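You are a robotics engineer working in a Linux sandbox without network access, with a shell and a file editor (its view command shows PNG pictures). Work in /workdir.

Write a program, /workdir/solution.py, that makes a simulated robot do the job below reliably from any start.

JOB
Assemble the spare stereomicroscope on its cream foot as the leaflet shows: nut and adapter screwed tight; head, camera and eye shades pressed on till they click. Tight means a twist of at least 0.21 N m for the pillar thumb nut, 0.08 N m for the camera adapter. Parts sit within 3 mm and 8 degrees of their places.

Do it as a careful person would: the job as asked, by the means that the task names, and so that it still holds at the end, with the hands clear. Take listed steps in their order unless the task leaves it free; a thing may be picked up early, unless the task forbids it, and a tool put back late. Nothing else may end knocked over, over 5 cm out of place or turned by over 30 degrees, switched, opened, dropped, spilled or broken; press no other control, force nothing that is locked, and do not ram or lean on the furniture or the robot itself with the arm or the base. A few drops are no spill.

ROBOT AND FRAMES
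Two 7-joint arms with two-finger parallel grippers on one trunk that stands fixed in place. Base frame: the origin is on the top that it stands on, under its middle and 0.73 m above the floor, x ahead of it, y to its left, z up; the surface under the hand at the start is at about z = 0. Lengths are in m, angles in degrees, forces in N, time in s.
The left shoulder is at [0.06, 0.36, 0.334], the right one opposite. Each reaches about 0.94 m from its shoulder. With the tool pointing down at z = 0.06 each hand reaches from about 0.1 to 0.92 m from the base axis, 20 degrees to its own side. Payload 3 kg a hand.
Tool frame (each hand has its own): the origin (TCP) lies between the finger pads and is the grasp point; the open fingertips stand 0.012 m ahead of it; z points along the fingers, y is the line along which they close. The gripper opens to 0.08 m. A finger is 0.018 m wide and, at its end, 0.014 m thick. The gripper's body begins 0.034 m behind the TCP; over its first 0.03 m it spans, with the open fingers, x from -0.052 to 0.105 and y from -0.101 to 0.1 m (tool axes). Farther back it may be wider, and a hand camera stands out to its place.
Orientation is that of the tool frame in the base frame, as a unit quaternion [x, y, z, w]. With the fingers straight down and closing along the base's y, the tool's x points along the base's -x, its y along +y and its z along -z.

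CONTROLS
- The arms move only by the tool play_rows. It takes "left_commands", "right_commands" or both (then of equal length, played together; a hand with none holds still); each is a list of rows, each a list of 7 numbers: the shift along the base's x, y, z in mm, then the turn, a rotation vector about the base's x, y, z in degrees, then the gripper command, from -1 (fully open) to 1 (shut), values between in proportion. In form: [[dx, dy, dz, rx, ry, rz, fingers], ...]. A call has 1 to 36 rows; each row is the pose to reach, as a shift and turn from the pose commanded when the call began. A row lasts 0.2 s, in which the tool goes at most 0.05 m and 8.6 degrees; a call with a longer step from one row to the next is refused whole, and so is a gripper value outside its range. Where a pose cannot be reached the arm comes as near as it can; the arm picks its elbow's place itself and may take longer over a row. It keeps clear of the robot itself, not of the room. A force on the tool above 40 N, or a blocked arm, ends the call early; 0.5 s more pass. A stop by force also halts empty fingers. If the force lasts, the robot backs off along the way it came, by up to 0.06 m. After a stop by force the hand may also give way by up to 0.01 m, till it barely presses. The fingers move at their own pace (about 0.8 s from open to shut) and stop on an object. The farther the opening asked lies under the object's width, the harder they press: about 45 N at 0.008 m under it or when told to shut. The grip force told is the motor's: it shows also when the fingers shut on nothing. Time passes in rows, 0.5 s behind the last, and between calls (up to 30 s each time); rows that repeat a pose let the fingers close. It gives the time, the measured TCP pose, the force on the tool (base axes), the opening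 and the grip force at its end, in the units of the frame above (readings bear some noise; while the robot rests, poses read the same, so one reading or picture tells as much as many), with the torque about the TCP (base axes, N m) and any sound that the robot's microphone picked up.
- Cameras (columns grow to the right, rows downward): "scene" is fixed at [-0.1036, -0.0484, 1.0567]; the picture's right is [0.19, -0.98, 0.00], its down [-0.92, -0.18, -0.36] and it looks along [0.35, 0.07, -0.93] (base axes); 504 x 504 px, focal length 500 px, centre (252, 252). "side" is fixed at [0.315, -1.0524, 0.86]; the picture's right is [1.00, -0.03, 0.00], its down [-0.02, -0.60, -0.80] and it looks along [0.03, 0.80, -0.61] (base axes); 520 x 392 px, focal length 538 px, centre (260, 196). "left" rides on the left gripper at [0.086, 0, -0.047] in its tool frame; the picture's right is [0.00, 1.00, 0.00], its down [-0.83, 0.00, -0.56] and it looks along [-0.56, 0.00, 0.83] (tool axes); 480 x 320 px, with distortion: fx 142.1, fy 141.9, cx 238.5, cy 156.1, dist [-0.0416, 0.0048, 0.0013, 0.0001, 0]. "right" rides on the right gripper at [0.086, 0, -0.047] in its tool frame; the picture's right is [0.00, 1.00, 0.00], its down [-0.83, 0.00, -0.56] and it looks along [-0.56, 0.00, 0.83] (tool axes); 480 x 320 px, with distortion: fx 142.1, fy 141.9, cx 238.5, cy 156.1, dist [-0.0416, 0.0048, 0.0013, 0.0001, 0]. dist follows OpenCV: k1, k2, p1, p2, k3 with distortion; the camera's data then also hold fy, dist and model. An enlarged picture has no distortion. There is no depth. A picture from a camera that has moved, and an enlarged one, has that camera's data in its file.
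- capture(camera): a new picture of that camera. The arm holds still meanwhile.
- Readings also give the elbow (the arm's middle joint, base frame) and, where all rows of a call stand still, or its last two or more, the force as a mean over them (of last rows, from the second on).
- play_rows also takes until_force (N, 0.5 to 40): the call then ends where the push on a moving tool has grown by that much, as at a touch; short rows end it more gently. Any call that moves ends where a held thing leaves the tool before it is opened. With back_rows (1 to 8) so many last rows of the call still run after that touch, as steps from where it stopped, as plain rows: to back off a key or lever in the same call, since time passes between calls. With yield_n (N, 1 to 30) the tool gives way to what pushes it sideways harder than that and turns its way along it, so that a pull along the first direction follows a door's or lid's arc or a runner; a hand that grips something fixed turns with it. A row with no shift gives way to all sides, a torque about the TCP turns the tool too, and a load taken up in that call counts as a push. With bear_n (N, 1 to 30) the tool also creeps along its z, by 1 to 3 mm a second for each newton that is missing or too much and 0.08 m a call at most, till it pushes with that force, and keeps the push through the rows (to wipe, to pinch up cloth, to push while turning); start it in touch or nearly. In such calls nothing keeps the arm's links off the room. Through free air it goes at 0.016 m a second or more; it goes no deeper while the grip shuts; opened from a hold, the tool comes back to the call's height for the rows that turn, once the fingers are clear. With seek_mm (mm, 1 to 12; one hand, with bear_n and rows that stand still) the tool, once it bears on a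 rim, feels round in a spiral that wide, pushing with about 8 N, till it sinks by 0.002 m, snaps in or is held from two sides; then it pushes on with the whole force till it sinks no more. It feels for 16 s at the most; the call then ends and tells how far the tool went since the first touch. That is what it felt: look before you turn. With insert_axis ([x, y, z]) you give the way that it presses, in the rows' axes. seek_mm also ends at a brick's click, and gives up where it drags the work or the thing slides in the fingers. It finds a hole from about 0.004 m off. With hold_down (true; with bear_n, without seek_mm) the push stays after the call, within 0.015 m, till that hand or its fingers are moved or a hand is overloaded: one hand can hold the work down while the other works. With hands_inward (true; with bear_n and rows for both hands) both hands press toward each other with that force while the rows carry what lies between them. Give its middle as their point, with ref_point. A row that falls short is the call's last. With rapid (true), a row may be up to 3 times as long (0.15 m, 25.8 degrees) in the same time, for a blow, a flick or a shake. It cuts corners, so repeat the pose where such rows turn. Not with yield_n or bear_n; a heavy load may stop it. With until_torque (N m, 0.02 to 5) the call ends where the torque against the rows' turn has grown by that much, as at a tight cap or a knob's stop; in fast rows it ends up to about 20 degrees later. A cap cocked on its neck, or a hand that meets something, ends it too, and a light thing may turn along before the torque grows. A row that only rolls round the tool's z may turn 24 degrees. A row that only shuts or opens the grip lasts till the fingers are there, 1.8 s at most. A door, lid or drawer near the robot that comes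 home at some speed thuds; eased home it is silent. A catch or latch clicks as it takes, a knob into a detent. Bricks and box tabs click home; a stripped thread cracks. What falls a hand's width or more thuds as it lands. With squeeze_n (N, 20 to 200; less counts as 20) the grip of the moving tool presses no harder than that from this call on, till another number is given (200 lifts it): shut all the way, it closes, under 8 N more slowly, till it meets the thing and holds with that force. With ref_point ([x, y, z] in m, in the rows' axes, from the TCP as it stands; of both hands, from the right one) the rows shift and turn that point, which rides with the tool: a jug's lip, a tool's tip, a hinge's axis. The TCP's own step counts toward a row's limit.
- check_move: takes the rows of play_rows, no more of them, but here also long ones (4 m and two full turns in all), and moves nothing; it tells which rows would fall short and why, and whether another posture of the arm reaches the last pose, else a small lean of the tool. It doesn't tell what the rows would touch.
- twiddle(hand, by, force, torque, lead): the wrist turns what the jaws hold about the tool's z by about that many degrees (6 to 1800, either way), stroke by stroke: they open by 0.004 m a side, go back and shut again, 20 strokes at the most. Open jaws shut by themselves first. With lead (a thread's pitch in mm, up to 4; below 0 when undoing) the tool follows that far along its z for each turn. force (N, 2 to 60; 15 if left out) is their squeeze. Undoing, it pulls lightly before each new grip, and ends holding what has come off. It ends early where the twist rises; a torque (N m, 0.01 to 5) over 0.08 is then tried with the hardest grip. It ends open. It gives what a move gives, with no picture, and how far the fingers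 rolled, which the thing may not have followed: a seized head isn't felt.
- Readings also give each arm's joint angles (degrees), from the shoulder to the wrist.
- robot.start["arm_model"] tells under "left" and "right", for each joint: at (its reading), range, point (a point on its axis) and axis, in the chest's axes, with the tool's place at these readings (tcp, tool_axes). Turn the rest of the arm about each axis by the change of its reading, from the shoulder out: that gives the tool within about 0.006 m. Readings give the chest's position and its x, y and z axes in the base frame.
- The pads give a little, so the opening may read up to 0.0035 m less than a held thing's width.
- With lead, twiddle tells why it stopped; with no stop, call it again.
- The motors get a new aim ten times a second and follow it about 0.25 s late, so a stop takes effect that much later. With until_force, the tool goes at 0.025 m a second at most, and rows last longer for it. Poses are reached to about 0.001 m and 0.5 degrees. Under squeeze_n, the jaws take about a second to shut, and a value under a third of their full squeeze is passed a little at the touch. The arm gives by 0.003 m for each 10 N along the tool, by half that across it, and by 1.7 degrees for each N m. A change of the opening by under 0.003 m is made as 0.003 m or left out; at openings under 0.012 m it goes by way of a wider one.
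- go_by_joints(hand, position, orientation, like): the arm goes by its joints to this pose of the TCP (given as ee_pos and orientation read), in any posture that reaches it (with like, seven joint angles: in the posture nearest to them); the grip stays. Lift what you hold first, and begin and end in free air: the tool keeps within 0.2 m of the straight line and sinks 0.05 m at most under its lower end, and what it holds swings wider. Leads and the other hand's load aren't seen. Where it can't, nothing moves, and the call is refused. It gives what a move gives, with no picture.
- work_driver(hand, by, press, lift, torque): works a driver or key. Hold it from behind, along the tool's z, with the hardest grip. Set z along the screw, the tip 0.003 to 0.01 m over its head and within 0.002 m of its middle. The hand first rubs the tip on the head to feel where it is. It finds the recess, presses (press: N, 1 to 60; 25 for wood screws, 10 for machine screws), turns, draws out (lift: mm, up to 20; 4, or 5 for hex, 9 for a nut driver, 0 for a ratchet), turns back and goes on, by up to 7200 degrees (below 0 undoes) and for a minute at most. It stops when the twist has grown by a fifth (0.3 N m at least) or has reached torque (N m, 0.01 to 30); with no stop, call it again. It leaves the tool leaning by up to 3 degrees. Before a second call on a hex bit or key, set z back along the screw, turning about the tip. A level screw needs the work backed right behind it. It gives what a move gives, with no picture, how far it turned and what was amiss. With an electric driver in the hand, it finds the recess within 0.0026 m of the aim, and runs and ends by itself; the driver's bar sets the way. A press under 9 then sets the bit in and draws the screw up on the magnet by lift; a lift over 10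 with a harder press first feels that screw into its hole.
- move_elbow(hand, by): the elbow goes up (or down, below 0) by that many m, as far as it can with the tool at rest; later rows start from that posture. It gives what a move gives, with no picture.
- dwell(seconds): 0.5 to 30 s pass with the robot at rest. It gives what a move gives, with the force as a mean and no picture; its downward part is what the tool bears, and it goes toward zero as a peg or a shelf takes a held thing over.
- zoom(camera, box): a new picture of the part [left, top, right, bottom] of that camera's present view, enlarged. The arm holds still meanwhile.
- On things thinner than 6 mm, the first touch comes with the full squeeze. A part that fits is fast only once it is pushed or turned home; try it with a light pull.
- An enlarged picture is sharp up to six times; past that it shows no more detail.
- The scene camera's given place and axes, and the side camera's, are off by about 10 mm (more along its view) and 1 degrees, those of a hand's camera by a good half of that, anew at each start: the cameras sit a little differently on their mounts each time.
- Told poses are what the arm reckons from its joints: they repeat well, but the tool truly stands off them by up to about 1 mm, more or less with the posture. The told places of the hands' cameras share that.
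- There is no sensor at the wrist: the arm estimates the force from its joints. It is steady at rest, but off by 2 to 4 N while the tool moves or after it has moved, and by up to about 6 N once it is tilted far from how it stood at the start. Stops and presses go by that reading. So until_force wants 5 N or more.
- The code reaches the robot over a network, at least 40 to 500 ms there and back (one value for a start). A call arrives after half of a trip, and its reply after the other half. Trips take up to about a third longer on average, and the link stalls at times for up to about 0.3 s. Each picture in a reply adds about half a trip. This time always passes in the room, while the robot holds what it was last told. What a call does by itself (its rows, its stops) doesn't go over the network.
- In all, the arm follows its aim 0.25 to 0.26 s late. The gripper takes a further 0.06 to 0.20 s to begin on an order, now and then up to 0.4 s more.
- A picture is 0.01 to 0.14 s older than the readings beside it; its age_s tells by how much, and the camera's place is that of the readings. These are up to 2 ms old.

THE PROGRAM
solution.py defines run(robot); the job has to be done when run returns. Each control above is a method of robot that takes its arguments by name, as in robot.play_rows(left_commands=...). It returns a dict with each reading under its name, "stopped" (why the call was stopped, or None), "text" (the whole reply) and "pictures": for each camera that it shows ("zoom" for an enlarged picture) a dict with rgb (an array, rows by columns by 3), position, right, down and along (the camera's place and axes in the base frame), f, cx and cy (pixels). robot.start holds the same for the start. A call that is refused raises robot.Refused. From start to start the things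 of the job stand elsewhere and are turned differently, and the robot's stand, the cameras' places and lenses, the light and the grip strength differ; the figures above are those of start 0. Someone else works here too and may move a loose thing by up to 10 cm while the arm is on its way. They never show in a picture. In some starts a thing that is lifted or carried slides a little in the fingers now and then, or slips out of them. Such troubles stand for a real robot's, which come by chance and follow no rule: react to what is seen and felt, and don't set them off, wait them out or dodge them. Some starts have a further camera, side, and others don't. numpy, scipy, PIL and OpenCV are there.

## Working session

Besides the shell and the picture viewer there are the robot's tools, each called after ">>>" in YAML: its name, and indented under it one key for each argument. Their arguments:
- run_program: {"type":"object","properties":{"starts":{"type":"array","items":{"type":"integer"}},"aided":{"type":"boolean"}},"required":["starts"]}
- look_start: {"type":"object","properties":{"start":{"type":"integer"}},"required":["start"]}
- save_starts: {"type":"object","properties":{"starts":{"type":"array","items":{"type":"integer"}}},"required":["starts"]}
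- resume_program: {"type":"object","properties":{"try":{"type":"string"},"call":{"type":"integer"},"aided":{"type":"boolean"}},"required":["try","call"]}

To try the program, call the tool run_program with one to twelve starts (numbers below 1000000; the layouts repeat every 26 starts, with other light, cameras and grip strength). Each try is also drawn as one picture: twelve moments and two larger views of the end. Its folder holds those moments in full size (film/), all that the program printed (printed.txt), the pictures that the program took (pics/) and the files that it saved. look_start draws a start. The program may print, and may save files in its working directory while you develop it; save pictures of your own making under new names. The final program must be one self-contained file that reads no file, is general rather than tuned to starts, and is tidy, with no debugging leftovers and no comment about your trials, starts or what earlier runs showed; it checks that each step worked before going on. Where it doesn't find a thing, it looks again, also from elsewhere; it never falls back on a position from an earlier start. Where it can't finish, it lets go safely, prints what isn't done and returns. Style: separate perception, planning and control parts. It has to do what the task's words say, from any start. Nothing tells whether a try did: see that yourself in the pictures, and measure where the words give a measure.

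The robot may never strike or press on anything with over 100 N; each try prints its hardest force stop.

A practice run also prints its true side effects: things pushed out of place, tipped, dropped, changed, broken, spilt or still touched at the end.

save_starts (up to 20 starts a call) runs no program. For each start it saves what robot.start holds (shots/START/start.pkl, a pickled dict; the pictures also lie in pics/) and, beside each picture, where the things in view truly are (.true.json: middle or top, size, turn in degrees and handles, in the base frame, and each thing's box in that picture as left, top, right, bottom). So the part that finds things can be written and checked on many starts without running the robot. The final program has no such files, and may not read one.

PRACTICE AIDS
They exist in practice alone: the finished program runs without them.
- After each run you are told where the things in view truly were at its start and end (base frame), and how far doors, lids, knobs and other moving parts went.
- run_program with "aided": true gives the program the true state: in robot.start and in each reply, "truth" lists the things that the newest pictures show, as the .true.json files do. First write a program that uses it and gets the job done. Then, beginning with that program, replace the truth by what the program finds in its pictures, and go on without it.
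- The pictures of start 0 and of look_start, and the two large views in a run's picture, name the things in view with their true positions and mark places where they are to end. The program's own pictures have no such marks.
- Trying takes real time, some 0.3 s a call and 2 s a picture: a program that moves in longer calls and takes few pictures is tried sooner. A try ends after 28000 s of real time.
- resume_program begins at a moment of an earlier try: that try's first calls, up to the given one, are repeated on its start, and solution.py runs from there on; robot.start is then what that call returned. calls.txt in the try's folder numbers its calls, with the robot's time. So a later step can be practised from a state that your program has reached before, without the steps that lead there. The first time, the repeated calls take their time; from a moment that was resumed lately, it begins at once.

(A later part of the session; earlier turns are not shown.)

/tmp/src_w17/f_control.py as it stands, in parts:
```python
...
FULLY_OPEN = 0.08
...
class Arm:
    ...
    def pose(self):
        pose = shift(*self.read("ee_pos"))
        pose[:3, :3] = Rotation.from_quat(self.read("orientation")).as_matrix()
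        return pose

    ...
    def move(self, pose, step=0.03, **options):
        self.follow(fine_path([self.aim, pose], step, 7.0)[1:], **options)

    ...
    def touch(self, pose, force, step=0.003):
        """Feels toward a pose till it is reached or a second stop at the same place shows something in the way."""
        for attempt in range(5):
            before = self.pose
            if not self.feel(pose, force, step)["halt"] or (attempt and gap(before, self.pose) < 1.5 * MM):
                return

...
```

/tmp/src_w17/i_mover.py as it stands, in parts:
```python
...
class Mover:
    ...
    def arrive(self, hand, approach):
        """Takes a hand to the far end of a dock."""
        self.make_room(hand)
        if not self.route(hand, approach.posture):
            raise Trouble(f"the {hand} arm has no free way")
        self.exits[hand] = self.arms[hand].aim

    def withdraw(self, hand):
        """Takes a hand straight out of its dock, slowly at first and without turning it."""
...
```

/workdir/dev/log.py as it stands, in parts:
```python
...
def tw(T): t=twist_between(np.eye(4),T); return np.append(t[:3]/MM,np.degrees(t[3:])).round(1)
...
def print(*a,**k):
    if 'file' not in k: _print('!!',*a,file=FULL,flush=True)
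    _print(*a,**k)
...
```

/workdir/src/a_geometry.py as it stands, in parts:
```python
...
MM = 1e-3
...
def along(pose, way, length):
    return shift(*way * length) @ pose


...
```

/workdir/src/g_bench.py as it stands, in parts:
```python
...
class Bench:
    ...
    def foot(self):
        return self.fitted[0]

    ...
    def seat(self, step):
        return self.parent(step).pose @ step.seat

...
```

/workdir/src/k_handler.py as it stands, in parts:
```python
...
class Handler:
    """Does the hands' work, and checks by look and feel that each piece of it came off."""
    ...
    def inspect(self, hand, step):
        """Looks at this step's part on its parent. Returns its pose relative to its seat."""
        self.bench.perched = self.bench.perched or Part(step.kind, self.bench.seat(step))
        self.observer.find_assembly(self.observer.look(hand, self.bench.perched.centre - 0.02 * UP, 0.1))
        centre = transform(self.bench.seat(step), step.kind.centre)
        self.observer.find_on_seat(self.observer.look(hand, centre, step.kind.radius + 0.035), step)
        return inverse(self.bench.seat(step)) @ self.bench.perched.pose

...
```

```bash
cd /workdir && cat src/l_job.py
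```

```text
# ======================================================================================
# The job
# ======================================================================================

class Job:
    ATTEMPTS = 16
    EASY = 6.5          # the cost up to which the work at a seat leaves the arms room to spare
    AWKWARD = 11        # the cost of a transfer from which it is worth making way for a better one

    def __init__(self, robot):
        self.bench = Bench()
        self.mover = Mover(Link(robot), self.bench)
        self.observer = Observer(self.mover)
        self.surveyor = Surveyor(self.mover, self.observer)
        self.handler = Handler(self.mover, self.observer)
        self.troubles, self.attempted, self.relayed = [], None, []
        self.offered = False    # whether the present step's part has been taken toward its seat
        self.tolerated = 16     # the foot's misplacement up to which it is left as it stands

    def penalty(self, hand, grip):
        """What speaks against a hand and a grip from the troubles of the present step."""
        surplus = sum(1 if hand == other else -1 for other, _ in self.troubles)
        return 3 * max(surplus, 0) + 3 * sum(grip is used for _, used in self.troubles)

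    def holder(self):
        return next((hand for hand, load in self.mover.loads.items() if load), None)

    def plan_fetch(self, part, step, *without):
        """The best transfer of a part to its seat, or None. A part to be pressed has to be held near its axis."""
        perched, choices = part is self.bench.perched, part.kind.grips
        source = replace(seat_dock(step, part.pose), depth=0.0) if perched else table_dock(part)
        if part.toppled and not perched:
            choices = choices + [grip for grip in spare_grips(part.kind)
                                 if step.action != "press" or np.hypot(*grip.tool[:2, 3]) < 0.016]
        return best_transfer(self.mover.planners(part, *without), choices, source,
                             [seat_dock(step, self.bench.seat(step))], self.penalty)

    def plan_relay(self, part, spots, *without):
        """The best transfer of a part to one of the spots, the right way up or else as near to that as can be; or None."""
        kind, source, planners = part.kind, table_dock(part), self.mover.planners(part, *without)
        spare = [grip for grip in spare_grips(kind) if source.over_table(grip).any()]
        for rest in [kind.usual_rest] + [rest for rest in kind.rests[1:] if rest[2, 2] > part.pose[2, 2] - 0.1]:
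            best = None
            for targets in spot_docks(spots, kind, rest):
                transfer = best_transfer(planners, kind.grips + spare, source, targets, self.penalty)
                if transfer and (not best or transfer.cost < best.cost - 2):
                    best = transfer
                if best and best.cost < self.AWKWARD:
                    break
            if best:
                return best
        return None

    def redirect(self, hand, docks):
        """Plans anew where a hand takes its load, as it holds it now. Tells whether one of the docks will do."""
        load, planner = self.mover.loads[hand], self.mover.planner(hand)
        grip = Grip(inverse(load.in_tool), load.grip.width, 0.0)
        place = next(filter(None, (best_approach(planner, grip, dock) for dock in docks)), None)
        load.place = place or load.place
        return bool(place)

    def put_down(self, hand):
        kind, spots = self.mover.loads[hand].part.kind, free_spots(self.bench)
        places = (dock for rest in kind.rests for docks in spot_docks(spots, kind, rest) for dock in docks)
        if not self.redirect(hand, places):
            raise Trouble(f"there is no place to put the {kind.name} down")
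        self.handler.set_down(hand)

    def next_move(self, part, step, *without):
        """The transfer that best takes a part toward its seat, straight or by way of the table, and the whole cost."""
        straight = self.plan_fetch(part, step, *without)
        options = [(straight.cost if straight else np.inf, straight)]
        spots = free_spots(self.bench) if options[0][0] > self.AWKWARD else []
        while relay := spots and self.plan_relay(part, spots, *without):
            landed = Part(part.kind, relay.place.landing)
            after = self.plan_fetch(landed, step, part, *without)
            if after or part.toppled:
                options.append((relay.cost + (after.cost if after else 25) + 15 * self.relayed.count(part), relay))
                break
            spots.remove(min(spots, key=lambda spot: np.linalg.norm(spot - landed.centre[:2])))
        return min(options, key=lambda option: option[0])

    def in_the_way(self, part, step, limit):
        """The loose parts without which a part would get toward its seat for less than `limit`, the worst first."""
        others = [other for other in self.bench.loose if other is not part]
        cost, transfer = self.next_move(part, step, *others)
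        if cost >= limit:
            return []
        hindrances = {}
        for other in others:
            planner = self.mover.planner(transfer.hand, part, *(rest for rest in others if rest is not other))
            hindered = best_transfer({transfer.hand: planner}, [transfer.grip], transfer.pick.dock, [transfer.place.dock],
                                     self.penalty)
            hindrances[other] = hindered.cost - transfer.cost if hindered else np.inf
        return sorted((other for other in others if hindrances[other] > 2), key=hindrances.get, reverse=True)

    def choose(self, step):
        """The part to move next for this step, and its transfer if it has one."""
        self.bench.reseat()
        parts = [self.bench.perched] if self.bench.perched else [p for p in self.bench.loose if p.kind is step.kind]
        cost, transfer, part = min(((*self.next_move(part, step), part) for part in sorted(parts, key=lambda p: p.toppled)),
                                   key=lambda option: option[0])
        for hindered in parts if cost > self.AWKWARD + 4 else ():
            for other in self.in_the_way(hindered, step, cost - 8):
                relay = self.relayed.count(other) < 2 and self.plan_relay(other, free_spots(self.bench))
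                if relay and relay.cost < cost - 4:
                    return other, relay
        return part, transfer

    def push_clear(self, part, step):
        """Shoves a part to where it can be taken, or else the microscope away from it. Failing both, it is looked
        for anew."""
        planners = self.mover.planners(part)
        if part is self.bench.perched or not list(seat_costs(planners, step, self.bench.seat(step))):
            raise Trouble(f"no hand can get at the seat of the {part.kind.name}")
        shove = best_shove(self.mover.planners(), planners, self.bench, part)
        if shove:
            part.pose = self.handler.shove(shove, part, 10)
        elif not self.give_way(part, step):
            self.bench.forget(part)
            raise Surprise(f"no hand can take the {part.kind.name} where it lies")
        self.observer.examine(part, 0.03)
        if part not in self.bench.loose:
            raise Surprise(f"the {part.kind.name} has rolled away")

    def carry(self, transfer, part, step):
        """Picks a part up, and sets it down again if it is bound for the table. Tells whether it is still held."""
        self.attempted = transfer.hand, transfer.grip
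        self.handler.pick(transfer, part, step)
        if transfer.place.dock.fall is not None:
            self.relayed.append(part)
            self.handler.set_down(transfer.hand)
        return bool(self.holder())

    def workable(self):
        """Rehearses the steps to come with the foot as it stands. Tells whether the hands can do them with ease."""
        if abs(wrap(90 - heading(self.bench.foot.pose), 180)) > 15:
            return False
        mover = self.mover.without_loose_parts()
        bench = mover.bench

        def screwing_costs(step, part):
            helpers = [(0, planner) for planner in mover.planners().values()] if step.parent is not HEAD else (
                (cost, mover.planner(other_hand(hand), other_posture=approach.inner))
                for cost, hand, _, approach in steadying_options(mover.planners(), bench.find(HEAD)))
            return (cost + turning.cost for cost, planner in helpers if (turning := best_turning(planner, step, part)))

        for step in LEAFLET[len(bench.fitted) - 1:]:
            seat = bench.seat(step)
            needs = [seat_costs(mover.planners(), step, seat)]
            if step.action == "screw":
                needs.append(screwing_costs(step, Part(step.kind, seat @ mm(z=step.stop))))
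            if not all(any(cost < self.EASY for cost in costs) for costs in needs):
                return False
            bench.fitted.append(Part(step.kind, seat))
        return True

    def plan_foot(self, mover, fault, home):
        return best_foot_shove(mover.planners(), mover.planners(*mover.bench.fitted), mover.bench, fault, home)

    def push_foot(self, fault, home):
        """Lessens a fault of the foot's pose by one shove. Tells whether there was room for one."""
        shove = self.plan_foot(self.mover, fault, home)
        if shove:
            self.bench.foot.pose = self.handler.shove(shove, self.bench.foot, 26)
            self.bench.reseat()
            self.surveyor.measure_foot()
        return bool(shove)

    def clear_foot(self, step, fault, home):
        """Takes away a part that hinders the foot's next shove. Tells whether there was one to take."""
        shove = self.plan_foot(self.mover.without_loose_parts(), fault, home)
        if not shove:
            return False
        foot, fingers = joined(self.bench.fitted, self.bench.foot.pose), carried(np.array(shove.path), hand_balls(0.0))
        room = {part: min(room_beside([part], foot, shove.change), Obstacles(part.blocks).clearance(fingers, 0.02).min())
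                for part in self.bench.loose}
        spots = [spot for spot in free_spots(self.bench) if gap(shift(*spot), shove.change @ foot.pose) > 0.2]
        for part in sorted(room, key=room.get):
            relay = spots and room[part] < 0.02 and self.relayed.count(part) < 2 and self.plan_relay(part, spots)
            if relay:
                self.carry(relay, part, step)
                return True
        return False

    def give_way(self, part, step):
        """Works toward getting the microscope away from a part beside it. Tells whether there was anything to do."""
        fault, home = partial(crowding, part), self.bench.foot.pose
        beside = not self.bench.floor_under(part.centre)[2]
        return beside and (self.push_foot(fault, home) or self.clear_foot(step, fault, home))

    def arrange_foot(self, step):
        """Pushes the foot till it stands square in the work zone, unless the hands can do all the work where it is."""
        bench, home = self.bench, self.bench.foot.pose
        if misplacement(home) > self.tolerated and not self.workable():
            for _ in range(20):
                stuck = not self.push_foot(misplacement, home)
                if misplacement(bench.foot.pose) < 16 or stuck and (
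                        self.workable() or not self.clear_foot(step, misplacement, home)):
                    break
        self.tolerated = misplacement(bench.foot.pose) + 10

    def at_hand(self, step):
        """Whether the place of a part for this step is known."""
        return any(part.kind is step.kind and part not in self.bench.fitted for part in self.surveyor.known())

    def search(self, step):
        """Scans the table till there is a part to go on with. One that has been at its seat and is nowhere on the
        table is taken to be still there, till a close look tells otherwise."""
        for _ in OTHER_PLACES:
            self.surveyor.review()
            if self.offered and step.kind in self.surveyor.missing() and not (self.holder() or self.bench.perched):
                self.offered = not self.at_hand(step)
                self.bench.perched = Part(step.kind, self.bench.seat(step))
            if self.at_hand(step):
                return
        raise Trouble(f"the {step.kind.name} is not to be seen anywhere")

    def fetch(self, step):
        """Takes a part for this step with a hand that can bring it to its seat, after any moves that this needs."""
        if not self.at_hand(step):
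            self.search(step)
        self.arrange_foot(step)
        for _ in range(8):
            part, transfer = self.choose(step)
            if not transfer:
                self.push_clear(part, step)
            elif self.carry(transfer, part, step):
                return
        raise Trouble(f"the {step.kind.name} gets no nearer to its seat")

    def steady_head(self, offset, step=None):
        """Takes the head from its side and sets it right, so that the other hand has room for a step's screwing."""
        options = steadying_options(self.mover.planners(), self.bench.find(HEAD))
        for _, hand, grip, approach in sorted(options, key=lambda option: option[0] + self.penalty(*option[1:3])):
            planner = self.mover.planner(other_hand(hand), self.bench.perched, other_posture=approach.inner)
            if step is None or best_turning(planner, step, self.bench.perched):
                self.attempted = hand, grip
                return self.handler.steady_head(hand, grip, approach, offset)
        raise Trouble("no hand can steady the head")

    def tighten(self, step):
        """Screws the perched part down. Returns the hand that did it."""
        if step.parent is HEAD:
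            self.steady_head(turn(z=self.bench.head_turn), step)
        part, grip = self.bench.perched, SCREWING_GRIPS[step.kind]
        options = [(approach.cost + self.penalty(hand, grip), hand, approach)
                   for hand, planner in self.mover.planners(part).items()
                   for approach in [best_turning(planner, step, part)] if approach]
        if not options:
            raise Trouble(f"no hand can turn the {step.kind.name}")
        _, hand, approach = min(options, key=lambda option: option[0])
        if not self.handler.screw(hand, approach, step):
            self.handler.inspect(hand, step)
            raise Trouble(f"the {step.kind.name} turns without getting tight")
        return hand

    def place(self, step):
        """Puts this step's part on its parent. Returns the hand that did it."""
        if not self.holder():
            self.fetch(step)
        hand, self.offered = self.holder(), True
        self.handler.mount(hand, step)
        return hand

    def attempt(self, step):
        if step.action == "press":
            self.place(step)
            return
        if step.action != "screw":
            hand = self.place(step)
        else:
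            if not self.bench.perched:
                self.handler.inspect(self.place(step), step)
            hand = self.tighten(step)
        offset = self.handler.inspect(hand, step)
        askew = abs(wrap(heading(offset), step.kind.period)) if step.kind.period else 0
        if offset[2, 3] > 2.8 * MM or angle_between(offset[:3, 2], UP) > 6 or askew > 4.5:
            raise Trouble(f"the {step.kind.name} sits {offset[2, 3] / MM:.0f} mm high and {askew:.0f} degrees off")

    def free_hands(self):
        """Gets the hands out of their docks. Returns the hand, if any, that left its load in its dock."""
        emptied = None
        for hand, arm in self.mover.arms.items():
            load, docked = self.mover.loads[hand], self.mover.exits[hand] is not None
            if hand != self.mover.steadying:
                self.mover.withdraw(hand)
            if load and not arm.grasps(load.grip.width):
                self.mover.loads[hand], emptied = None, hand if docked else None
        self.handler.free_head()
        return emptied

    def over_seat(self, hand, step):
        aside = (inverse(self.bench.seat(step)) @ self.mover.arms[hand].pose)[:2, 3]
        return np.linalg.norm(aside) < step.kind.radius + 0.02

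    def recover(self, step, trouble):
        """Finds out how things stand after a trouble. A part that would not go in twice is put down for a new grip."""
        emptied = self.free_hands()
        if emptied and self.over_seat(emptied, step):
            with suppress(Surprise):
                self.handler.inspect(emptied, step)
        if isinstance(trouble, Surprise):
            self.search(step)
        hand = self.holder()
        if hand:
            load = self.mover.loads[hand]
            load.failures += 1
            if load.failures > 1 or load.part.kind is not step.kind or not self.redirect(
                    hand, [seat_dock(step, self.bench.seat(step))]):
                self.put_down(hand)

    def prepare(self):
        self.mover.lift_hands()
        for _ in range(3):
            try:
                return self.surveyor.explore()
            except Trouble as trouble:
                print(f"Looking over the bench: {trouble}")
        raise Trouble("the bench could not be surveyed")

    def do(self, step):
        self.troubles, self.attempted, self.relayed, self.offered, last = [], None, [], False, None
        for _ in range(self.ATTEMPTS):
            try:
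                if last:
                    self.recover(step, last)
                self.attempt(step)
            except Trouble as trouble:
                print(f"{step.kind.name}: {trouble}")
                self.troubles += [self.attempted] if self.attempted else []
                self.attempted, last = None, trouble
            else:
                self.bench.fitted.append(Part(step.kind, self.bench.seat(step)))
                self.bench.perched = None
                return
        raise Trouble(f"the {step.kind.name} could not be fitted")

    def home_wheel(self, wheel, step):
        """Looks whether the later work has shaken a wheel out along its axle, and pushes it back. Tells whether it
        was seen on its seat in the end."""
        options = sorted(poking_options(self.mover.planners(wheel), step, self.bench.seat(step)), key=lambda o: o[0])
        home, troubles = False, 0
        for _ in range(4):
            if home or troubles == len(options):
                break
            self.bench.perched = wheel
            try:
                home = self.handler.push_home(*options[troubles][1:], step)
            except Trouble as trouble:
                print(f"{step.kind.name}: {trouble}")
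                troubles += 1
                self.free_hands()
        self.bench.perched = None
        self.bench.reseat()
        return home

    def centre_head(self):
        """Looks whether the pressing has pushed or turned the head aside in its loose fit, and sets it right."""
        for attempt in range(4):
            offset, head = self.observer.head_offset(), self.bench.find(HEAD)
            carried = self.bench.fitted[self.bench.fitted.index(head):]
            centres = transform(inverse(head.pose), [part.centre for part in carried])
            miss = np.linalg.norm(transform(offset, centres) - centres, axis=1).max() / MM
            if miss < (2, 2, 2.5, 3)[attempt]:
                return
            if attempt < 3:
                with suppress(Trouble):
                    self.steady_head(offset)
                self.free_hands()
        raise Trouble(f"the head stays {miss:.0f} mm beside its place")

    def finish(self):
        """Sets right what the later steps have moved of the parts that sit loosely."""
        homes = [self.home_wheel(part, step) for part, step in zip(self.bench.fitted[1:], LEAFLET) if step.kind is WHEEL]
        self.centre_head()
        if not all(homes):
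            raise Trouble("a focus wheel was not seen on its seat at the end")

    def let_go(self):
        """Puts down what is still held and takes both arms away, as far as that can be done safely."""
        with suppress(Trouble):
            self.free_hands()
            if self.holder():
                self.put_down(self.holder())
        for hand in HANDS:
            with suppress(Trouble):
                self.mover.park(hand)

    def run(self):
        try:
            self.prepare()
            for step in LEAFLET:
                self.do(step)
            self.finish()
            print("The microscope is assembled.")
        except Trouble as trouble:
            left = [step.kind.name for step in LEAFLET[max(len(self.bench.fitted) - 1, 0):]]
            print(f"Stopped: {trouble}. Not fitted: {', '.join(left) or 'nothing'}.")
        self.let_go()


def run(robot):
    Job(robot).run()
```

```bash
cd /workdir && cat src/k_handler.py; cat dev/log.py
```

```text
# ======================================================================================
# Control: taking, fitting, pressing and screwing
# ======================================================================================

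class Handler:
    """Does the hands' work, and checks by look and feel that each piece of it came off."""

    STROKE = 160

    def __init__(self, mover, observer):
        self.mover, self.observer, self.bench, self.link = mover, observer, mover.bench, mover.link

    def reach(self, hand, grip, approach, part, step):
        """Puts the open fingers round a part, after measuring it from afar and from close by."""
        arm, way, views = self.mover.arms[hand], approach.way, []

        def measured_tool(margin):
            views.append(self.observer.look(hand, part.centre, part.kind.radius + margin))
            if part is self.bench.perched:
                self.observer.find_on_seat(views[-1], step)
            else:
                self.observer.find_loose(views, part, 0.015 if len(views) == 1 else 0)
            tools = [along(part.pose @ approach.turn @ grip.tool, way, back) for back in (0, 0.02, 0.04)]
            if self.mover.planner(hand, part).hand_clearance(tools, HAND_BALLS).min() < 0:
                raise Trouble(f"the {hand} hand has no room for this grip on the {part.kind.name}")
            return tools[0]

        arm.asked_opening = approach.dock.opening(grip)
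        self.mover.arrive(hand, approach)
        tool = measured_tool(0.025)
        hover = ((transform(part.pose, part.kind.hull) - tool[:3, 3]) @ way).max() + 0.028
        arm.move(along(tool, way, hover))
        tool = measured_tool(0.01)
        self.mover.exits[hand] = along(tool, way, approach.dock.length)
        arm.move(arm.steered(along(tool, way, hover - 0.008)))
        arm.touch(tool, 8, 0.005)
        if gap(arm.pose, tool) > 4 * MM:
            raise Surprise(f"the fingers met something on their way to the {part.kind.name}")

    def grasp(self, hand, grip, name):
        arm = self.mover.arms[hand]
        opening = arm.asked_opening
        arm.close()
        if not arm.grasps(grip.width):
            closed = arm.opening
            arm.open(opening)
            raise Surprise(f"the fingers closed to {closed / MM:.0f} mm, which does not fit the {name}")

    def pick(self, transfer, part, step):
        hand, arm = transfer.hand, self.mover.arms[transfer.hand]
        self.reach(hand, transfer.grip, transfer.pick, part, step)
        in_tool = inverse(arm.pose) @ part.pose @ transfer.pick.turn
        self.grasp(hand, transfer.grip, part.kind.name)
        self.bench.forget(part)
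        self.mover.loads[hand] = Load(part, transfer.grip, in_tool, in_tool, transfer.place)
        self.mover.withdraw(hand)

    def check_hold(self, hand):
        load = self.mover.loads[hand]
        if not self.mover.arms[hand].grasps(load.grip.width):
            raise Surprise(f"the {load.part.kind.name} is no longer between the fingers")

    def release(self, hand, gape):
        self.mover.arms[hand].open(self.mover.arms[hand].opening + gape)
        self.mover.loads[hand] = None
        self.mover.withdraw(hand)

    def set_down(self, hand):
        """Leaves the held part on the table, at the place planned for it."""
        arm, load = self.mover.arms[hand], self.mover.loads[hand]
        self.mover.arrive(hand, load.place)
        self.check_hold(hand)
        self.observer.find_load(hand)
        tool = load.place.dock.pose @ load.place.turn @ inverse(load.in_tool)
        arm.move(along(tool, UP, 0.025))
        arm.touch(along(tool, UP, -0.008), 6)
        load.part.pose = load.place.landing
        self.bench.loose.append(load.part)
        self.release(hand, load.place.dock.gape)

    def shove(self, shove, part, force):
        """Pushes a part over the table with shut fingers, no harder than `force`. Returns where it should be then."""
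        arm, start, end = self.mover.arms[shove.hand], shove.path[0], shove.path[-1]
        arm.asked_opening = 0.0
        self.mover.arrive(shove.hand, shove.approach)
        arm.touch(start, 10, 0.005)
        if gap(arm.pose, start) > 6 * MM:
            raise Surprise(f"the fingers met something on their way behind the {part.kind.name}")
        arm.touch(end, force, 0.005)
        done = 1 - gap(arm.pose, end) / gap(start, end)
        arm.move(start)
        self.mover.withdraw(shove.hand)
        arm.asked_opening = FULLY_OPEN
        return blend(part.pose, shove.change @ part.pose, done)

    def aim_at_seat(self, hand, step, height):
        """The tool pose that holds the load so many mm above its seat."""
        load = self.mover.loads[hand]
        return self.bench.seat(step) @ load.place.turn @ mm(z=height) @ inverse(load.in_tool)

    def height(self, hand, step):
        """How many mm the load is above its seat."""
        return (inverse(self.bench.seat(step)) @ self.mover.arms[hand].pose @ self.mover.loads[hand].in_tool)[2, 3] / MM

    def bring(self, hand, step):
        """Holds the load just short of its parent, in line with its seat."""
        arm, load = self.mover.arms[hand], self.mover.loads[hand]
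        self.mover.arrive(hand, load.place)
        self.check_hold(hand)
        self.observer.find_load(hand)
        mouth = transform(self.bench.seat(step), (0, 0, step.entry * MM))
        views = [self.observer.look(hand, mouth - 0.02 * UP, 0.1)]
        self.observer.find_assembly(views[0])
        self.observer.find_seat(views, step, True)
        arm.move(self.aim_at_seat(hand, step, step.entry + 16))
        self.observer.find_load(hand)
        mouth = transform(self.bench.seat(step), (0, 0, (step.entry - 10) * MM))
        held = transform(arm.pose @ load.in_tool, step.kind.centre)
        views.append(self.observer.look(hand, (mouth + held) / 2, step.kind.radius + 0.02))
        self.observer.find_seat(views, step, False)
        self.check_hold(hand)
        for height in (9, 4):
            arm.move(arm.steered(self.aim_at_seat(hand, step, step.entry + height)))

    def insert(self, hand, step):
        """Pushes the load lightly onto its parent, and feels for the hole if it meets a rim."""
        arm, way = self.mover.arms[hand], self.bench.seat(step)[:3, 2]
        goal, enough = (step.stop, 60) if step.action == "slide" else (-5, step.stop + 2.5)
        for attempt in range(3):
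            if attempt:
                arm.seek(-way)
            arm.touch(self.aim_at_seat(hand, step, goal), 7, 0.002)
            self.check_hold(hand)
            if step.action == "screw" and self.height(hand, step) < step.stop - 4:
                raise Trouble(f"the {step.kind.name} has gone down beside its thread")
            if self.height(hand, step) < enough:
                return
        raise Trouble(f"the {step.kind.name} stays {self.height(hand, step):.0f} mm above its seat")

    def press(self, hand, step, clicks):
        """Pushes harder and harder till there have been more clicks than `clicks`."""
        for force in np.append(np.arange(10, step.effort, 4), [step.effort] * 2):
            if self.link.clicks == clicks:
                self.mover.arms[hand].feel(self.aim_at_seat(hand, step, -14), float(force), 0.002)
        if self.link.clicks == clicks:
            raise Trouble(f"the {step.kind.name} did not click")

    def mount(self, hand, step):
        """Fits the load and lets go of it."""
        self.bring(hand, step)
        clicks = self.link.clicks
        self.insert(hand, step)
        if step.action == "press":
            self.press(hand, step, clicks)
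        self.release(hand, self.mover.loads[hand].place.dock.gape)

    def inspect(self, hand, step):
        """Looks at this step's part on its parent. Returns its pose relative to its seat."""
        self.bench.perched = self.bench.perched or Part(step.kind, self.bench.seat(step))
        self.observer.find_assembly(self.observer.look(hand, self.bench.perched.centre - 0.02 * UP, 0.1))
        centre = transform(self.bench.seat(step), step.kind.centre)
        self.observer.find_on_seat(self.observer.look(hand, centre, step.kind.radius + 0.035), step)
        return inverse(self.bench.seat(step)) @ self.bench.perched.pose

    def push_home(self, hand, grip, approach, step):
        """Looks at the perched part, and pushes it onto its seat with shut fingers if it stands off. Tells whether
        it was on its seat."""
        arm = self.mover.arms[hand]
        arm.asked_opening = 0.0
        self.mover.arrive(hand, approach)
        height = self.inspect(hand, step)[2, 3]
        home = height < 1.8 * MM
        if not home:
            tool = self.bench.seat(step) @ approach.turn @ grip.tool
            arm.move(along(tool, approach.way, height + 0.01))
            arm.touch(tool, 6, MM)
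        self.mover.withdraw(hand)
        arm.asked_opening = FULLY_OPEN
        return home

    def steady_head(self, hand, grip, approach, offset):
        """Takes hold of the head from the side and brings it back from an offset to its place."""
        arm, head = self.mover.arms[hand], self.bench.find(HEAD)
        arm.asked_opening = approach.dock.opening(grip)
        self.mover.arrive(hand, approach)
        tool = head.pose @ grip.tool
        arm.move(along(tool, approach.way, 0.03))
        arm.touch(tool, 7)
        if gap(arm.pose, tool) > 4 * MM:
            raise Surprise("the fingers met something on their way to the head")
        self.grasp(hand, grip, head.kind.name)
        self.mover.steadying = hand
        goal = head.pose @ inverse(offset)
        arm.follow([pose @ inverse(head.pose) @ arm.aim for pose in fine_path([head.pose, goal], MM, 3)[1:]])
        swing = goal @ inverse(head.pose)
        self.bench.move_from(head, swing)
        self.bench.head_turn, self.mover.exits[hand] = 0.0, swing @ self.mover.exits[hand]

    def free_head(self):
        hand, self.mover.steadying = self.mover.steadying, None
        if hand:
            self.release(hand, 0.02)

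    def screw(self, hand, approach, step):
        """Turns a part that sits on its thread, centring the hand anew for each stroke. Tells whether it got tight."""
        arm = self.mover.arms[hand]
        self.reach(hand, SCREWING_GRIPS[step.kind], approach, self.bench.perched, step)
        height = np.clip((inverse(self.bench.seat(step)) @ self.bench.perched.pose)[2, 3] / MM, 0, step.stop)
        centred, opening, tight = arm.aim, arm.asked_opening, False
        for turns in np.arange(0, height / step.pitch + 2.5, self.STROKE / 360):
            arm.unwind(centred @ mm(z=min(turns * step.pitch, height)), self.STROKE / 2)
            tight = arm.twiddle(self.STROKE, step.effort, step.pitch)
            arm.open(opening)
            if tight:
                break
        self.mover.withdraw(hand)
        self.free_head()
        return tight




# ---- development logging ----
import pickle,time,sys,traceback
np.set_printoptions(suppress=True,linewidth=220,precision=2)
def tw(T): t=twist_between(np.eye(4),T); return np.append(t[:3]/MM,np.degrees(t[3:])).round(1)
LOG=[]; NC=[0]; FULL=open('detail.txt','w'); SHEETS=[]; JOB=[None]
def say(*a): print(*a,file=FULL,flush=True)
_print=print
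def print(*a,**k):
    if 'file' not in k: _print('!!',*a,file=FULL,flush=True)
    _print(*a,**k)
_vi=View.__init__
def _init(s,picture,pose,cover=(),wood=None):
    _vi(s,picture,pose,cover,wood); s.id=len(LOG)
    LOG.append(dict(tag=f'{len(LOG)}',jpg=cv2.imencode('.png',picture['rgb'])[1],f=s.focal,cx=s.centre[0],cy=s.centre[1],pose=pose,items={},wood=wood,known=picture.get('known'),call=NC[0],fits=[]))
View.__init__=_init
_rel=relocate
def relocate(views,part,doubt,frame=None,reach=0.0,swings=(0,),axes=((1,0,0),(0,1,0))):
    f=_rel(views,part,doubt,frame,reach,swings,axes); who=sys._getframe(1).f_code.co_name
    if who=='<genexpr>': who='find_load'
    if who not in('sharpen','identify','judged','<listcomp>','fit') and (who!='confirms' or f.support<.3):
        fr=shift(*part.centre) if frame is None else frame
        say(f'    v{views[-1].id}',who,part.kind.name,tw(inverse(fr)@f.pose@inverse(part.pose)@fr),round(f.support,2),'col %.2f'%views[-1].colour_match(part) if who=='bears_out' else '')
        e=LOG[views[-1].id]; e['fits'].append((who,part.kind.name,part.pose.copy(),f.pose.copy(),f.support,frame))
        if part.kind.name!='assembly': e['items'][part.kind.name]=f.pose
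    return f
_call=Link.call
def call(s,name,**kw):
    NC[0]+=1
    try: r=_call(s,name,**kw)
    except Trouble as t: say('      #',NC[0],t); raise
    TRUTH[0]=(lambda t: t.get('things') if isinstance(t,dict) else t)(r.get('truth')) or TRUTH[0]
    std=('stops so far','head pan, tilt','arm_model','stopped','text','t','pictures','truth','halt')
    ex={k:v for k,v in r.items() if k not in std and not any(k.endswith(e) for e in('ee_pos','orientation','wrist_force','wrist_torque','width','gripper_force','joint angles','elbow','chest position','chest axes',"tool's z of",'of its own','mean force','pressing with')) and not k.startswith('stopped in')}
    st=r.get('stopped') or ''
    if 'changed by as much' in st: st=''
    if ex or st: say('      #',NC[0],name,st[:160],ex)
    return r
Link.call=call
def wrap_method(cls,name,before=None,after=None):
    orig=getattr(cls,name)
    def f(s,*a,**k):
        if before: before(s,*a,**k)
        r=orig(s,*a,**k)
        if after: after(s,r,*a,**k)
        return r
    setattr(cls,name,f)
CUR=[None]
def where(arm):
    j=JOB[0]; load=j.mover.loads[arm.hand]
    if load and CUR[0] and j.mover.exits[arm.hand] is not None: return tw(inverse(j.bench.seat(CUR[0])@load.place.turn)@arm.pose@load.in_tool)
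    return ''
wrap_method(Arm,'feel',after=lambda s,r,pose,force,*a: say('    feel',NC[0],force,'HALT' if r['halt'] else 'free',where(s) if len(where(s)) else tw(inverse(pose)@s.pose),s.force))
wrap_method(Arm,'seek',after=lambda s,r,*a: say('    seek',NC[0],where(s),s.force))
wrap_method(Arm,'twiddle',before=lambda s,*a: TW.append((s.aim,s.link.reading['t'])),after=lambda s,r,*a: say('    stroke',tw(inverse(TW[-1][0])@s.pose),round(s.opening*1000,1),s.posture.round(),round(s.link.reading['t']-TW[-1][1]))); TW=[]
wrap_method(Arm,'close',after=lambda s,r: say('    closed',NC[0],round(s.opening*1000,1),s.read('gripper_force')))
def start_step(s,step):
    CUR[0]=step; say('== step',LEAFLET.index(step),step.kind.name,'call',NC[0],'t',s.mover.link.reading['t'],'foot',tw(s.bench.foot.pose)[[0,1,5]],'head',round(s.bench.head_turn,1))
wrap_method(Job,'do',before=start_step)
wrap_method(Handler,'pick',before=lambda s,T,part,step: say('  pick',T.hand,(part.centre*1000).round(),'up %.2f'%part.pose[2,2],'grip',tw(T.grip.tool@FINGERS_DOWN),'cost %.1f %.1f %.1f'%(T.cost,T.pick.cost,T.place.cost),T.pick.posture.round(),T.place.posture.round()))
wrap_method(Handler,'steady_head',before=lambda s,h,g,a,o: say('  steady',h,tw(g.tool@FINGERS_DOWN),round(a.cost,1),a.posture.round()))
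wrap_method(Handler,'screw',before=lambda s,h,a,*r: say('  screw',h,round(a.cost,1),a.posture.round()))
wrap_method(Handler,'set_down',before=lambda s,h: say('  set down',h,tw(s.mover.loads[h].place.dock.pose)))
wrap_method(Observer,'find_on_seat',after=lambda s,r,view,step: say('  ON SEAT',step.kind.name,tw(inverse(s.bench.seat(step))@s.bench.perched.pose)))
wrap_method(HandCamera,'calibrate',after=lambda s,r,S,foot: len(S)>4 and say('  miss',len(S),round(r*1000,1)))
wrap_method(Surveyor,'follow_microscope',after=lambda s,r,*a: say('follow',r,tw(s.bench.foot.pose)))
wrap_method(Observer,'head_offset',after=lambda s,r: say('HEAD OFFSET',tw(r)))
wrap_method(Surveyor,'calibrate',after=lambda s,r,h: say('cal',h,r,tw(s.cameras[h].correction),tw(s.bench.foot.pose)))
def loose(s,r,*a): say('loose',len(s.bench.loose),[(p.kind.name,*(p.centre[:2]*1000).round().astype(int).tolist()) for p in s.bench.loose if not a or p.pose[2,2]<.9],'missing',[k.name for k in s.missing()],'top',s.top.ravel(),'easel',[tw(p.pose)[[0,1,5]] for p in s.bench.fixtures[1:]])
wrap_method(Surveyor,'explore',after=loose); wrap_method(Surveyor,'update',after=loose)
wrap_method(HandCamera,'zoom',before=lambda s,b: np.linalg.norm(s.arm.force)>9 and say('  FORCE',s.arm.hand,s.arm.force,s.arm.posture.round()))
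wrap_method(Mover,'route',after=lambda s,r,h,q: (not r or np.abs(s.arms[h].posture-q).max()>6) and say('  ROUTE',h,r,s.arms[h].posture.round(),q.round()))
wrap_method(Handler,'shove',before=lambda s,v,p,f: say('  SHOVE',p.kind.name,v.hand,round(v.approach.cost,1),tw(v.path[0]@FINGERS_DOWN),(v.path[-1][:3,3]*1000).round(),v.approach.posture.round()))
def loadlog(s,r,h):
    load=s.mover.loads[h]; arm=s.mover.arms[h]; k=load.part.kind; c=transform(arm.pose@load.in_tool,k.centre); LOG[-1]['items'][k.name]=s.cameras[h].tool_in(type('V',(),dict(pose=LOG[-1]['pose'])))@load.in_tool
    T=[t for t in (TRUTH[0] or []) if k.name in t.get('name','')]; err=''
    if T: err=min(((np.array(t['centre'])-c)@arm.pose[:3,:3]*1000 for t in T),key=np.linalg.norm).round(1)
    say('  LOAD',len(LOG)-1,k.name,tw(load.in_tool@inverse(load.as_gripped)),'truth-est',err)
wrap_method(Observer,'find_load',after=loadlog); TRUTH=[None]
_id=identify; EXAMS=[]
def identify(views,kind,spot,reach):
    p=_id(views,kind,spot,reach); say('  EXAM',kind.name,[v.id for v in views],*(['NONE',spot] if p is None else ['up',p[2,:3].round(2),(transform(p,kind.centre)*1000).round()]))
    for v in views if p is not None else (): LOG[v.id]['items'][kind.name]=p
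    EXAMS.append(dict(kind=kind.name,ids=[v.id for v in views],covers=[[(s.paint,s.profile/MM,s.core/MM,s.at) for s in v.cover] for v in views],spot=spot[:2],pose=p)); pickle.dump(EXAMS,open('exams.pkl','wb'))
    return p
def run(robot):
    j=JOB[0]=Job(robot); t=time.process_time()
    try: j.run()
    except Exception: print(traceback.format_exc()[-1500:])
    finally:
        pickle.dump(LOG,open('log.pkl','wb')); b=j.bench
        pickle.dump(dict(fitted=[(p.kind.name,p.pose) for p in b.fitted],loose=[(p.kind.name,p.pose) for p in b.loose],fixtures=[(p.kind.name,p.pose) for p in b.fixtures],top=j.surveyor.top,cor={h:c.correction for h,c in j.observer.cameras.items()}),open('state.pkl','wb'))
        print('calls',NC[0],'t',j.mover.link.reading['t'],'cpu',round(time.process_time()-t))
```

```bash
cd /workdir && cat > dev/force.py <<'EOF'

# ---- development: poke each wheel once whatever is seen ----
POKED=set()
def wheels_truth():
    return [(np.array(t['centre'])*1000).round(1).tolist() for t in (TRUTH[0] or []) if 'wheel' in t.get('name','')]
def push_home(self, hand, grip, approach, step):
    arm = self.mover.arms[hand]
    arm.asked_opening = 0.0
    self.mover.arrive(hand, approach)
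    height = self.inspect(hand, step)[2, 3]
    home = height < 1.8 * MM and id(step) in POKED
    POKED.add(id(step))
    print('poke', hand, 'cost', round(approach.cost,1), 'height', round(height/MM,1), 'home', home, 'truth', wheels_truth(), 'foot', tw(self.bench.foot.pose)[[0,1,5]])
    if not home:
        tool = self.bench.seat(step) @ approach.turn @ grip.tool
        arm.move(along(tool, approach.way, height + 0.01))
        arm.touch(tool, 6, MM)
        print('   ends', ((arm.pose[:3,3]-tool[:3,3])@approach.way/MM).round(1), 'force', arm.force)
    self.mover.withdraw(hand)
    arm.asked_opening = FULLY_OPEN
    return home
Handler.push_home=push_home
EOF
cat src/f_control.py | sed -n 1,133p; ./mk.sh dev/log.py dev/force.py
```

```text
# ======================================================================================
# Control: one arm with its gripper
# ======================================================================================

FULLY_OPEN = 0.08


class Link:
    """Passes calls to the robot, keeps its newest readings and counts the clicks that it hears."""

    def __init__(self, robot):
        self.robot, self.reading, self.clicks = robot, robot.start, 0

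    def call(self, name, **arguments):
        try:
            reply = getattr(self.robot, name)(**arguments)
        except self.robot.Refused as refusal:
            raise Trouble(f"{name} was refused: {refusal}") from refusal
        if "left_ee_pos" in reply:
            self.reading = reply
        self.clicks += any(sound in str(reply.get("heard")) for sound in ("snap", "click"))
        return reply


class Arm:
    """Moves one arm by rows and keeps track of the pose that it was last told."""

    def __init__(self, link, hand):
        self.link, self.hand = link, hand
        self.kinematics = Kinematics(hand, link.robot.start)
        self.aim = self.pose
        self.asked_opening = FULLY_OPEN

    def read(self, name):
        return np.array(self.link.reading[f"{self.hand}_{name}"], float)

    @property
    def pose(self):
        pose = shift(*self.read("ee_pos"))
        pose[:3, :3] = Rotation.from_quat(self.read("orientation")).as_matrix()
        return pose

    @property
    def posture(self):
        return self.read("joint angles")

    @property
    def opening(self):
        return float(self.read("width"))

    @property
    def force(self):
        return self.read("wrist_force")

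    def play(self, path, **options):
        """Plays up to 36 poses as rows. Returns the reply, with "halt": why it ended early, or None."""
        fingers = 1 - 2 * self.asked_opening / FULLY_OPEN
        rows = [[*(pose - self.aim)[:3, 3] / MM, *rotation_between(self.aim, pose), fingers] for pose in path]
        reply = self.link.call("play_rows", **{f"{self.hand}_commands": np.round(rows, 4).tolist()}, **options)
        reply["halt"] = reply["stopped"] or next((key for key in reply if "out of reach" in key), None)
        if "bear_n" in options or "yield_n" in options or (reply["halt"] and "until_force" not in options):
            self.aim = self.pose
        elif reply["halt"]:
            self.aim = min(fine_path([self.aim, *path], 0.2 * MM), key=lambda pose: gap(pose, self.pose))
        else:
            self.aim = path[-1]
        return reply

    def follow(self, path, **options):
        """Goes along a path of any length; raises Trouble if it is held up."""
        path = fine_path([self.aim, *path], 0.048, 8.4)[1:]
        for chunk in np.array_split(np.array(path), (len(path) + 35) // 36):
            halt = self.play(list(chunk), **options)["halt"]
            if halt:
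                raise Surprise(f"the {self.hand} arm was held up: {halt}")

    def move(self, pose, step=0.03, **options):
        self.follow(fine_path([self.aim, pose], step, 7.0)[1:], **options)

    def steered(self, pose):
        """The aim that takes the tool to a pose if it goes on lagging behind its aim as it does now."""
        aim = turn(*rotation_between(self.pose, self.aim)) @ pose
        aim[:3, 3] = pose[:3, 3] + (self.aim - self.pose)[:3, 3]
        return aim

    def take_posture(self, posture):
        """Swings the elbow round to a posture that holds the tool where it is."""
        if np.abs(posture - self.posture).max() > 4:
            reply = self.link.call("go_by_joints", hand=self.hand, position=self.aim[:3, 3].tolist(), like=posture.tolist(),
                                   orientation=Rotation.from_matrix(self.aim[:3, :3]).as_quat().tolist())
            if reply["stopped"]:
                self.aim = self.pose
                raise Surprise(f"the {self.hand} arm was held up: {reply['stopped']}")

    def feel(self, pose, force, step=0.003):
        """Goes slowly toward a pose till the push has grown by `force`. Returns the reply."""
        aim = self.steered(pose)
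        return self.play(fine_path([self.aim, aim], max(step, gap(self.aim, aim) / 35))[1:], until_force=force)

    def touch(self, pose, force, step=0.003):
        """Feels toward a pose till it is reached or a second stop at the same place shows something in the way."""
        for attempt in range(5):
            before = self.pose
            if not self.feel(pose, force, step)["halt"] or (attempt and gap(before, self.pose) < 1.5 * MM):
                return

    def seek(self, way, force=8):
        """Bears along a direction and feels round for the hole."""
        self.play([self.aim] * 2, bear_n=force, seek_mm=3, insert_axis=way.tolist())

    def unwind(self, pose, back):
        """Goes to the place and the axis of a pose, and rolls the last joint to so many degrees short of its middle."""
        roll, now = -back - self.kinematics.roll(self.posture), heading(inverse(pose) @ self.aim)
        self.follow([pose @ turn(z=now + share * roll) for share in (0, 0.5, 1)])

    def twiddle(self, degrees, torque, pitch):
        """Screws down what lies between the jaws, by so many degrees at most. Tells whether the torque was reached."""
        reply = self.link.call("twiddle", hand=self.hand, by=degrees, force=25, torque=torque, lead=pitch)
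        self.aim, self.asked_opening = self.pose, self.opening
        return "torque asked for" in (reply["stopped"] or "")

    def open(self, opening=FULLY_OPEN):
        self.asked_opening = min(opening, FULLY_OPEN)
        self.play([self.aim])

    def close(self):
        self.asked_opening = 0.0
        self.play([self.aim] * 3, squeeze_n=60)

    def grasps(self, width):
        return -4.5 * MM < self.opening - width < 2 * MM
```

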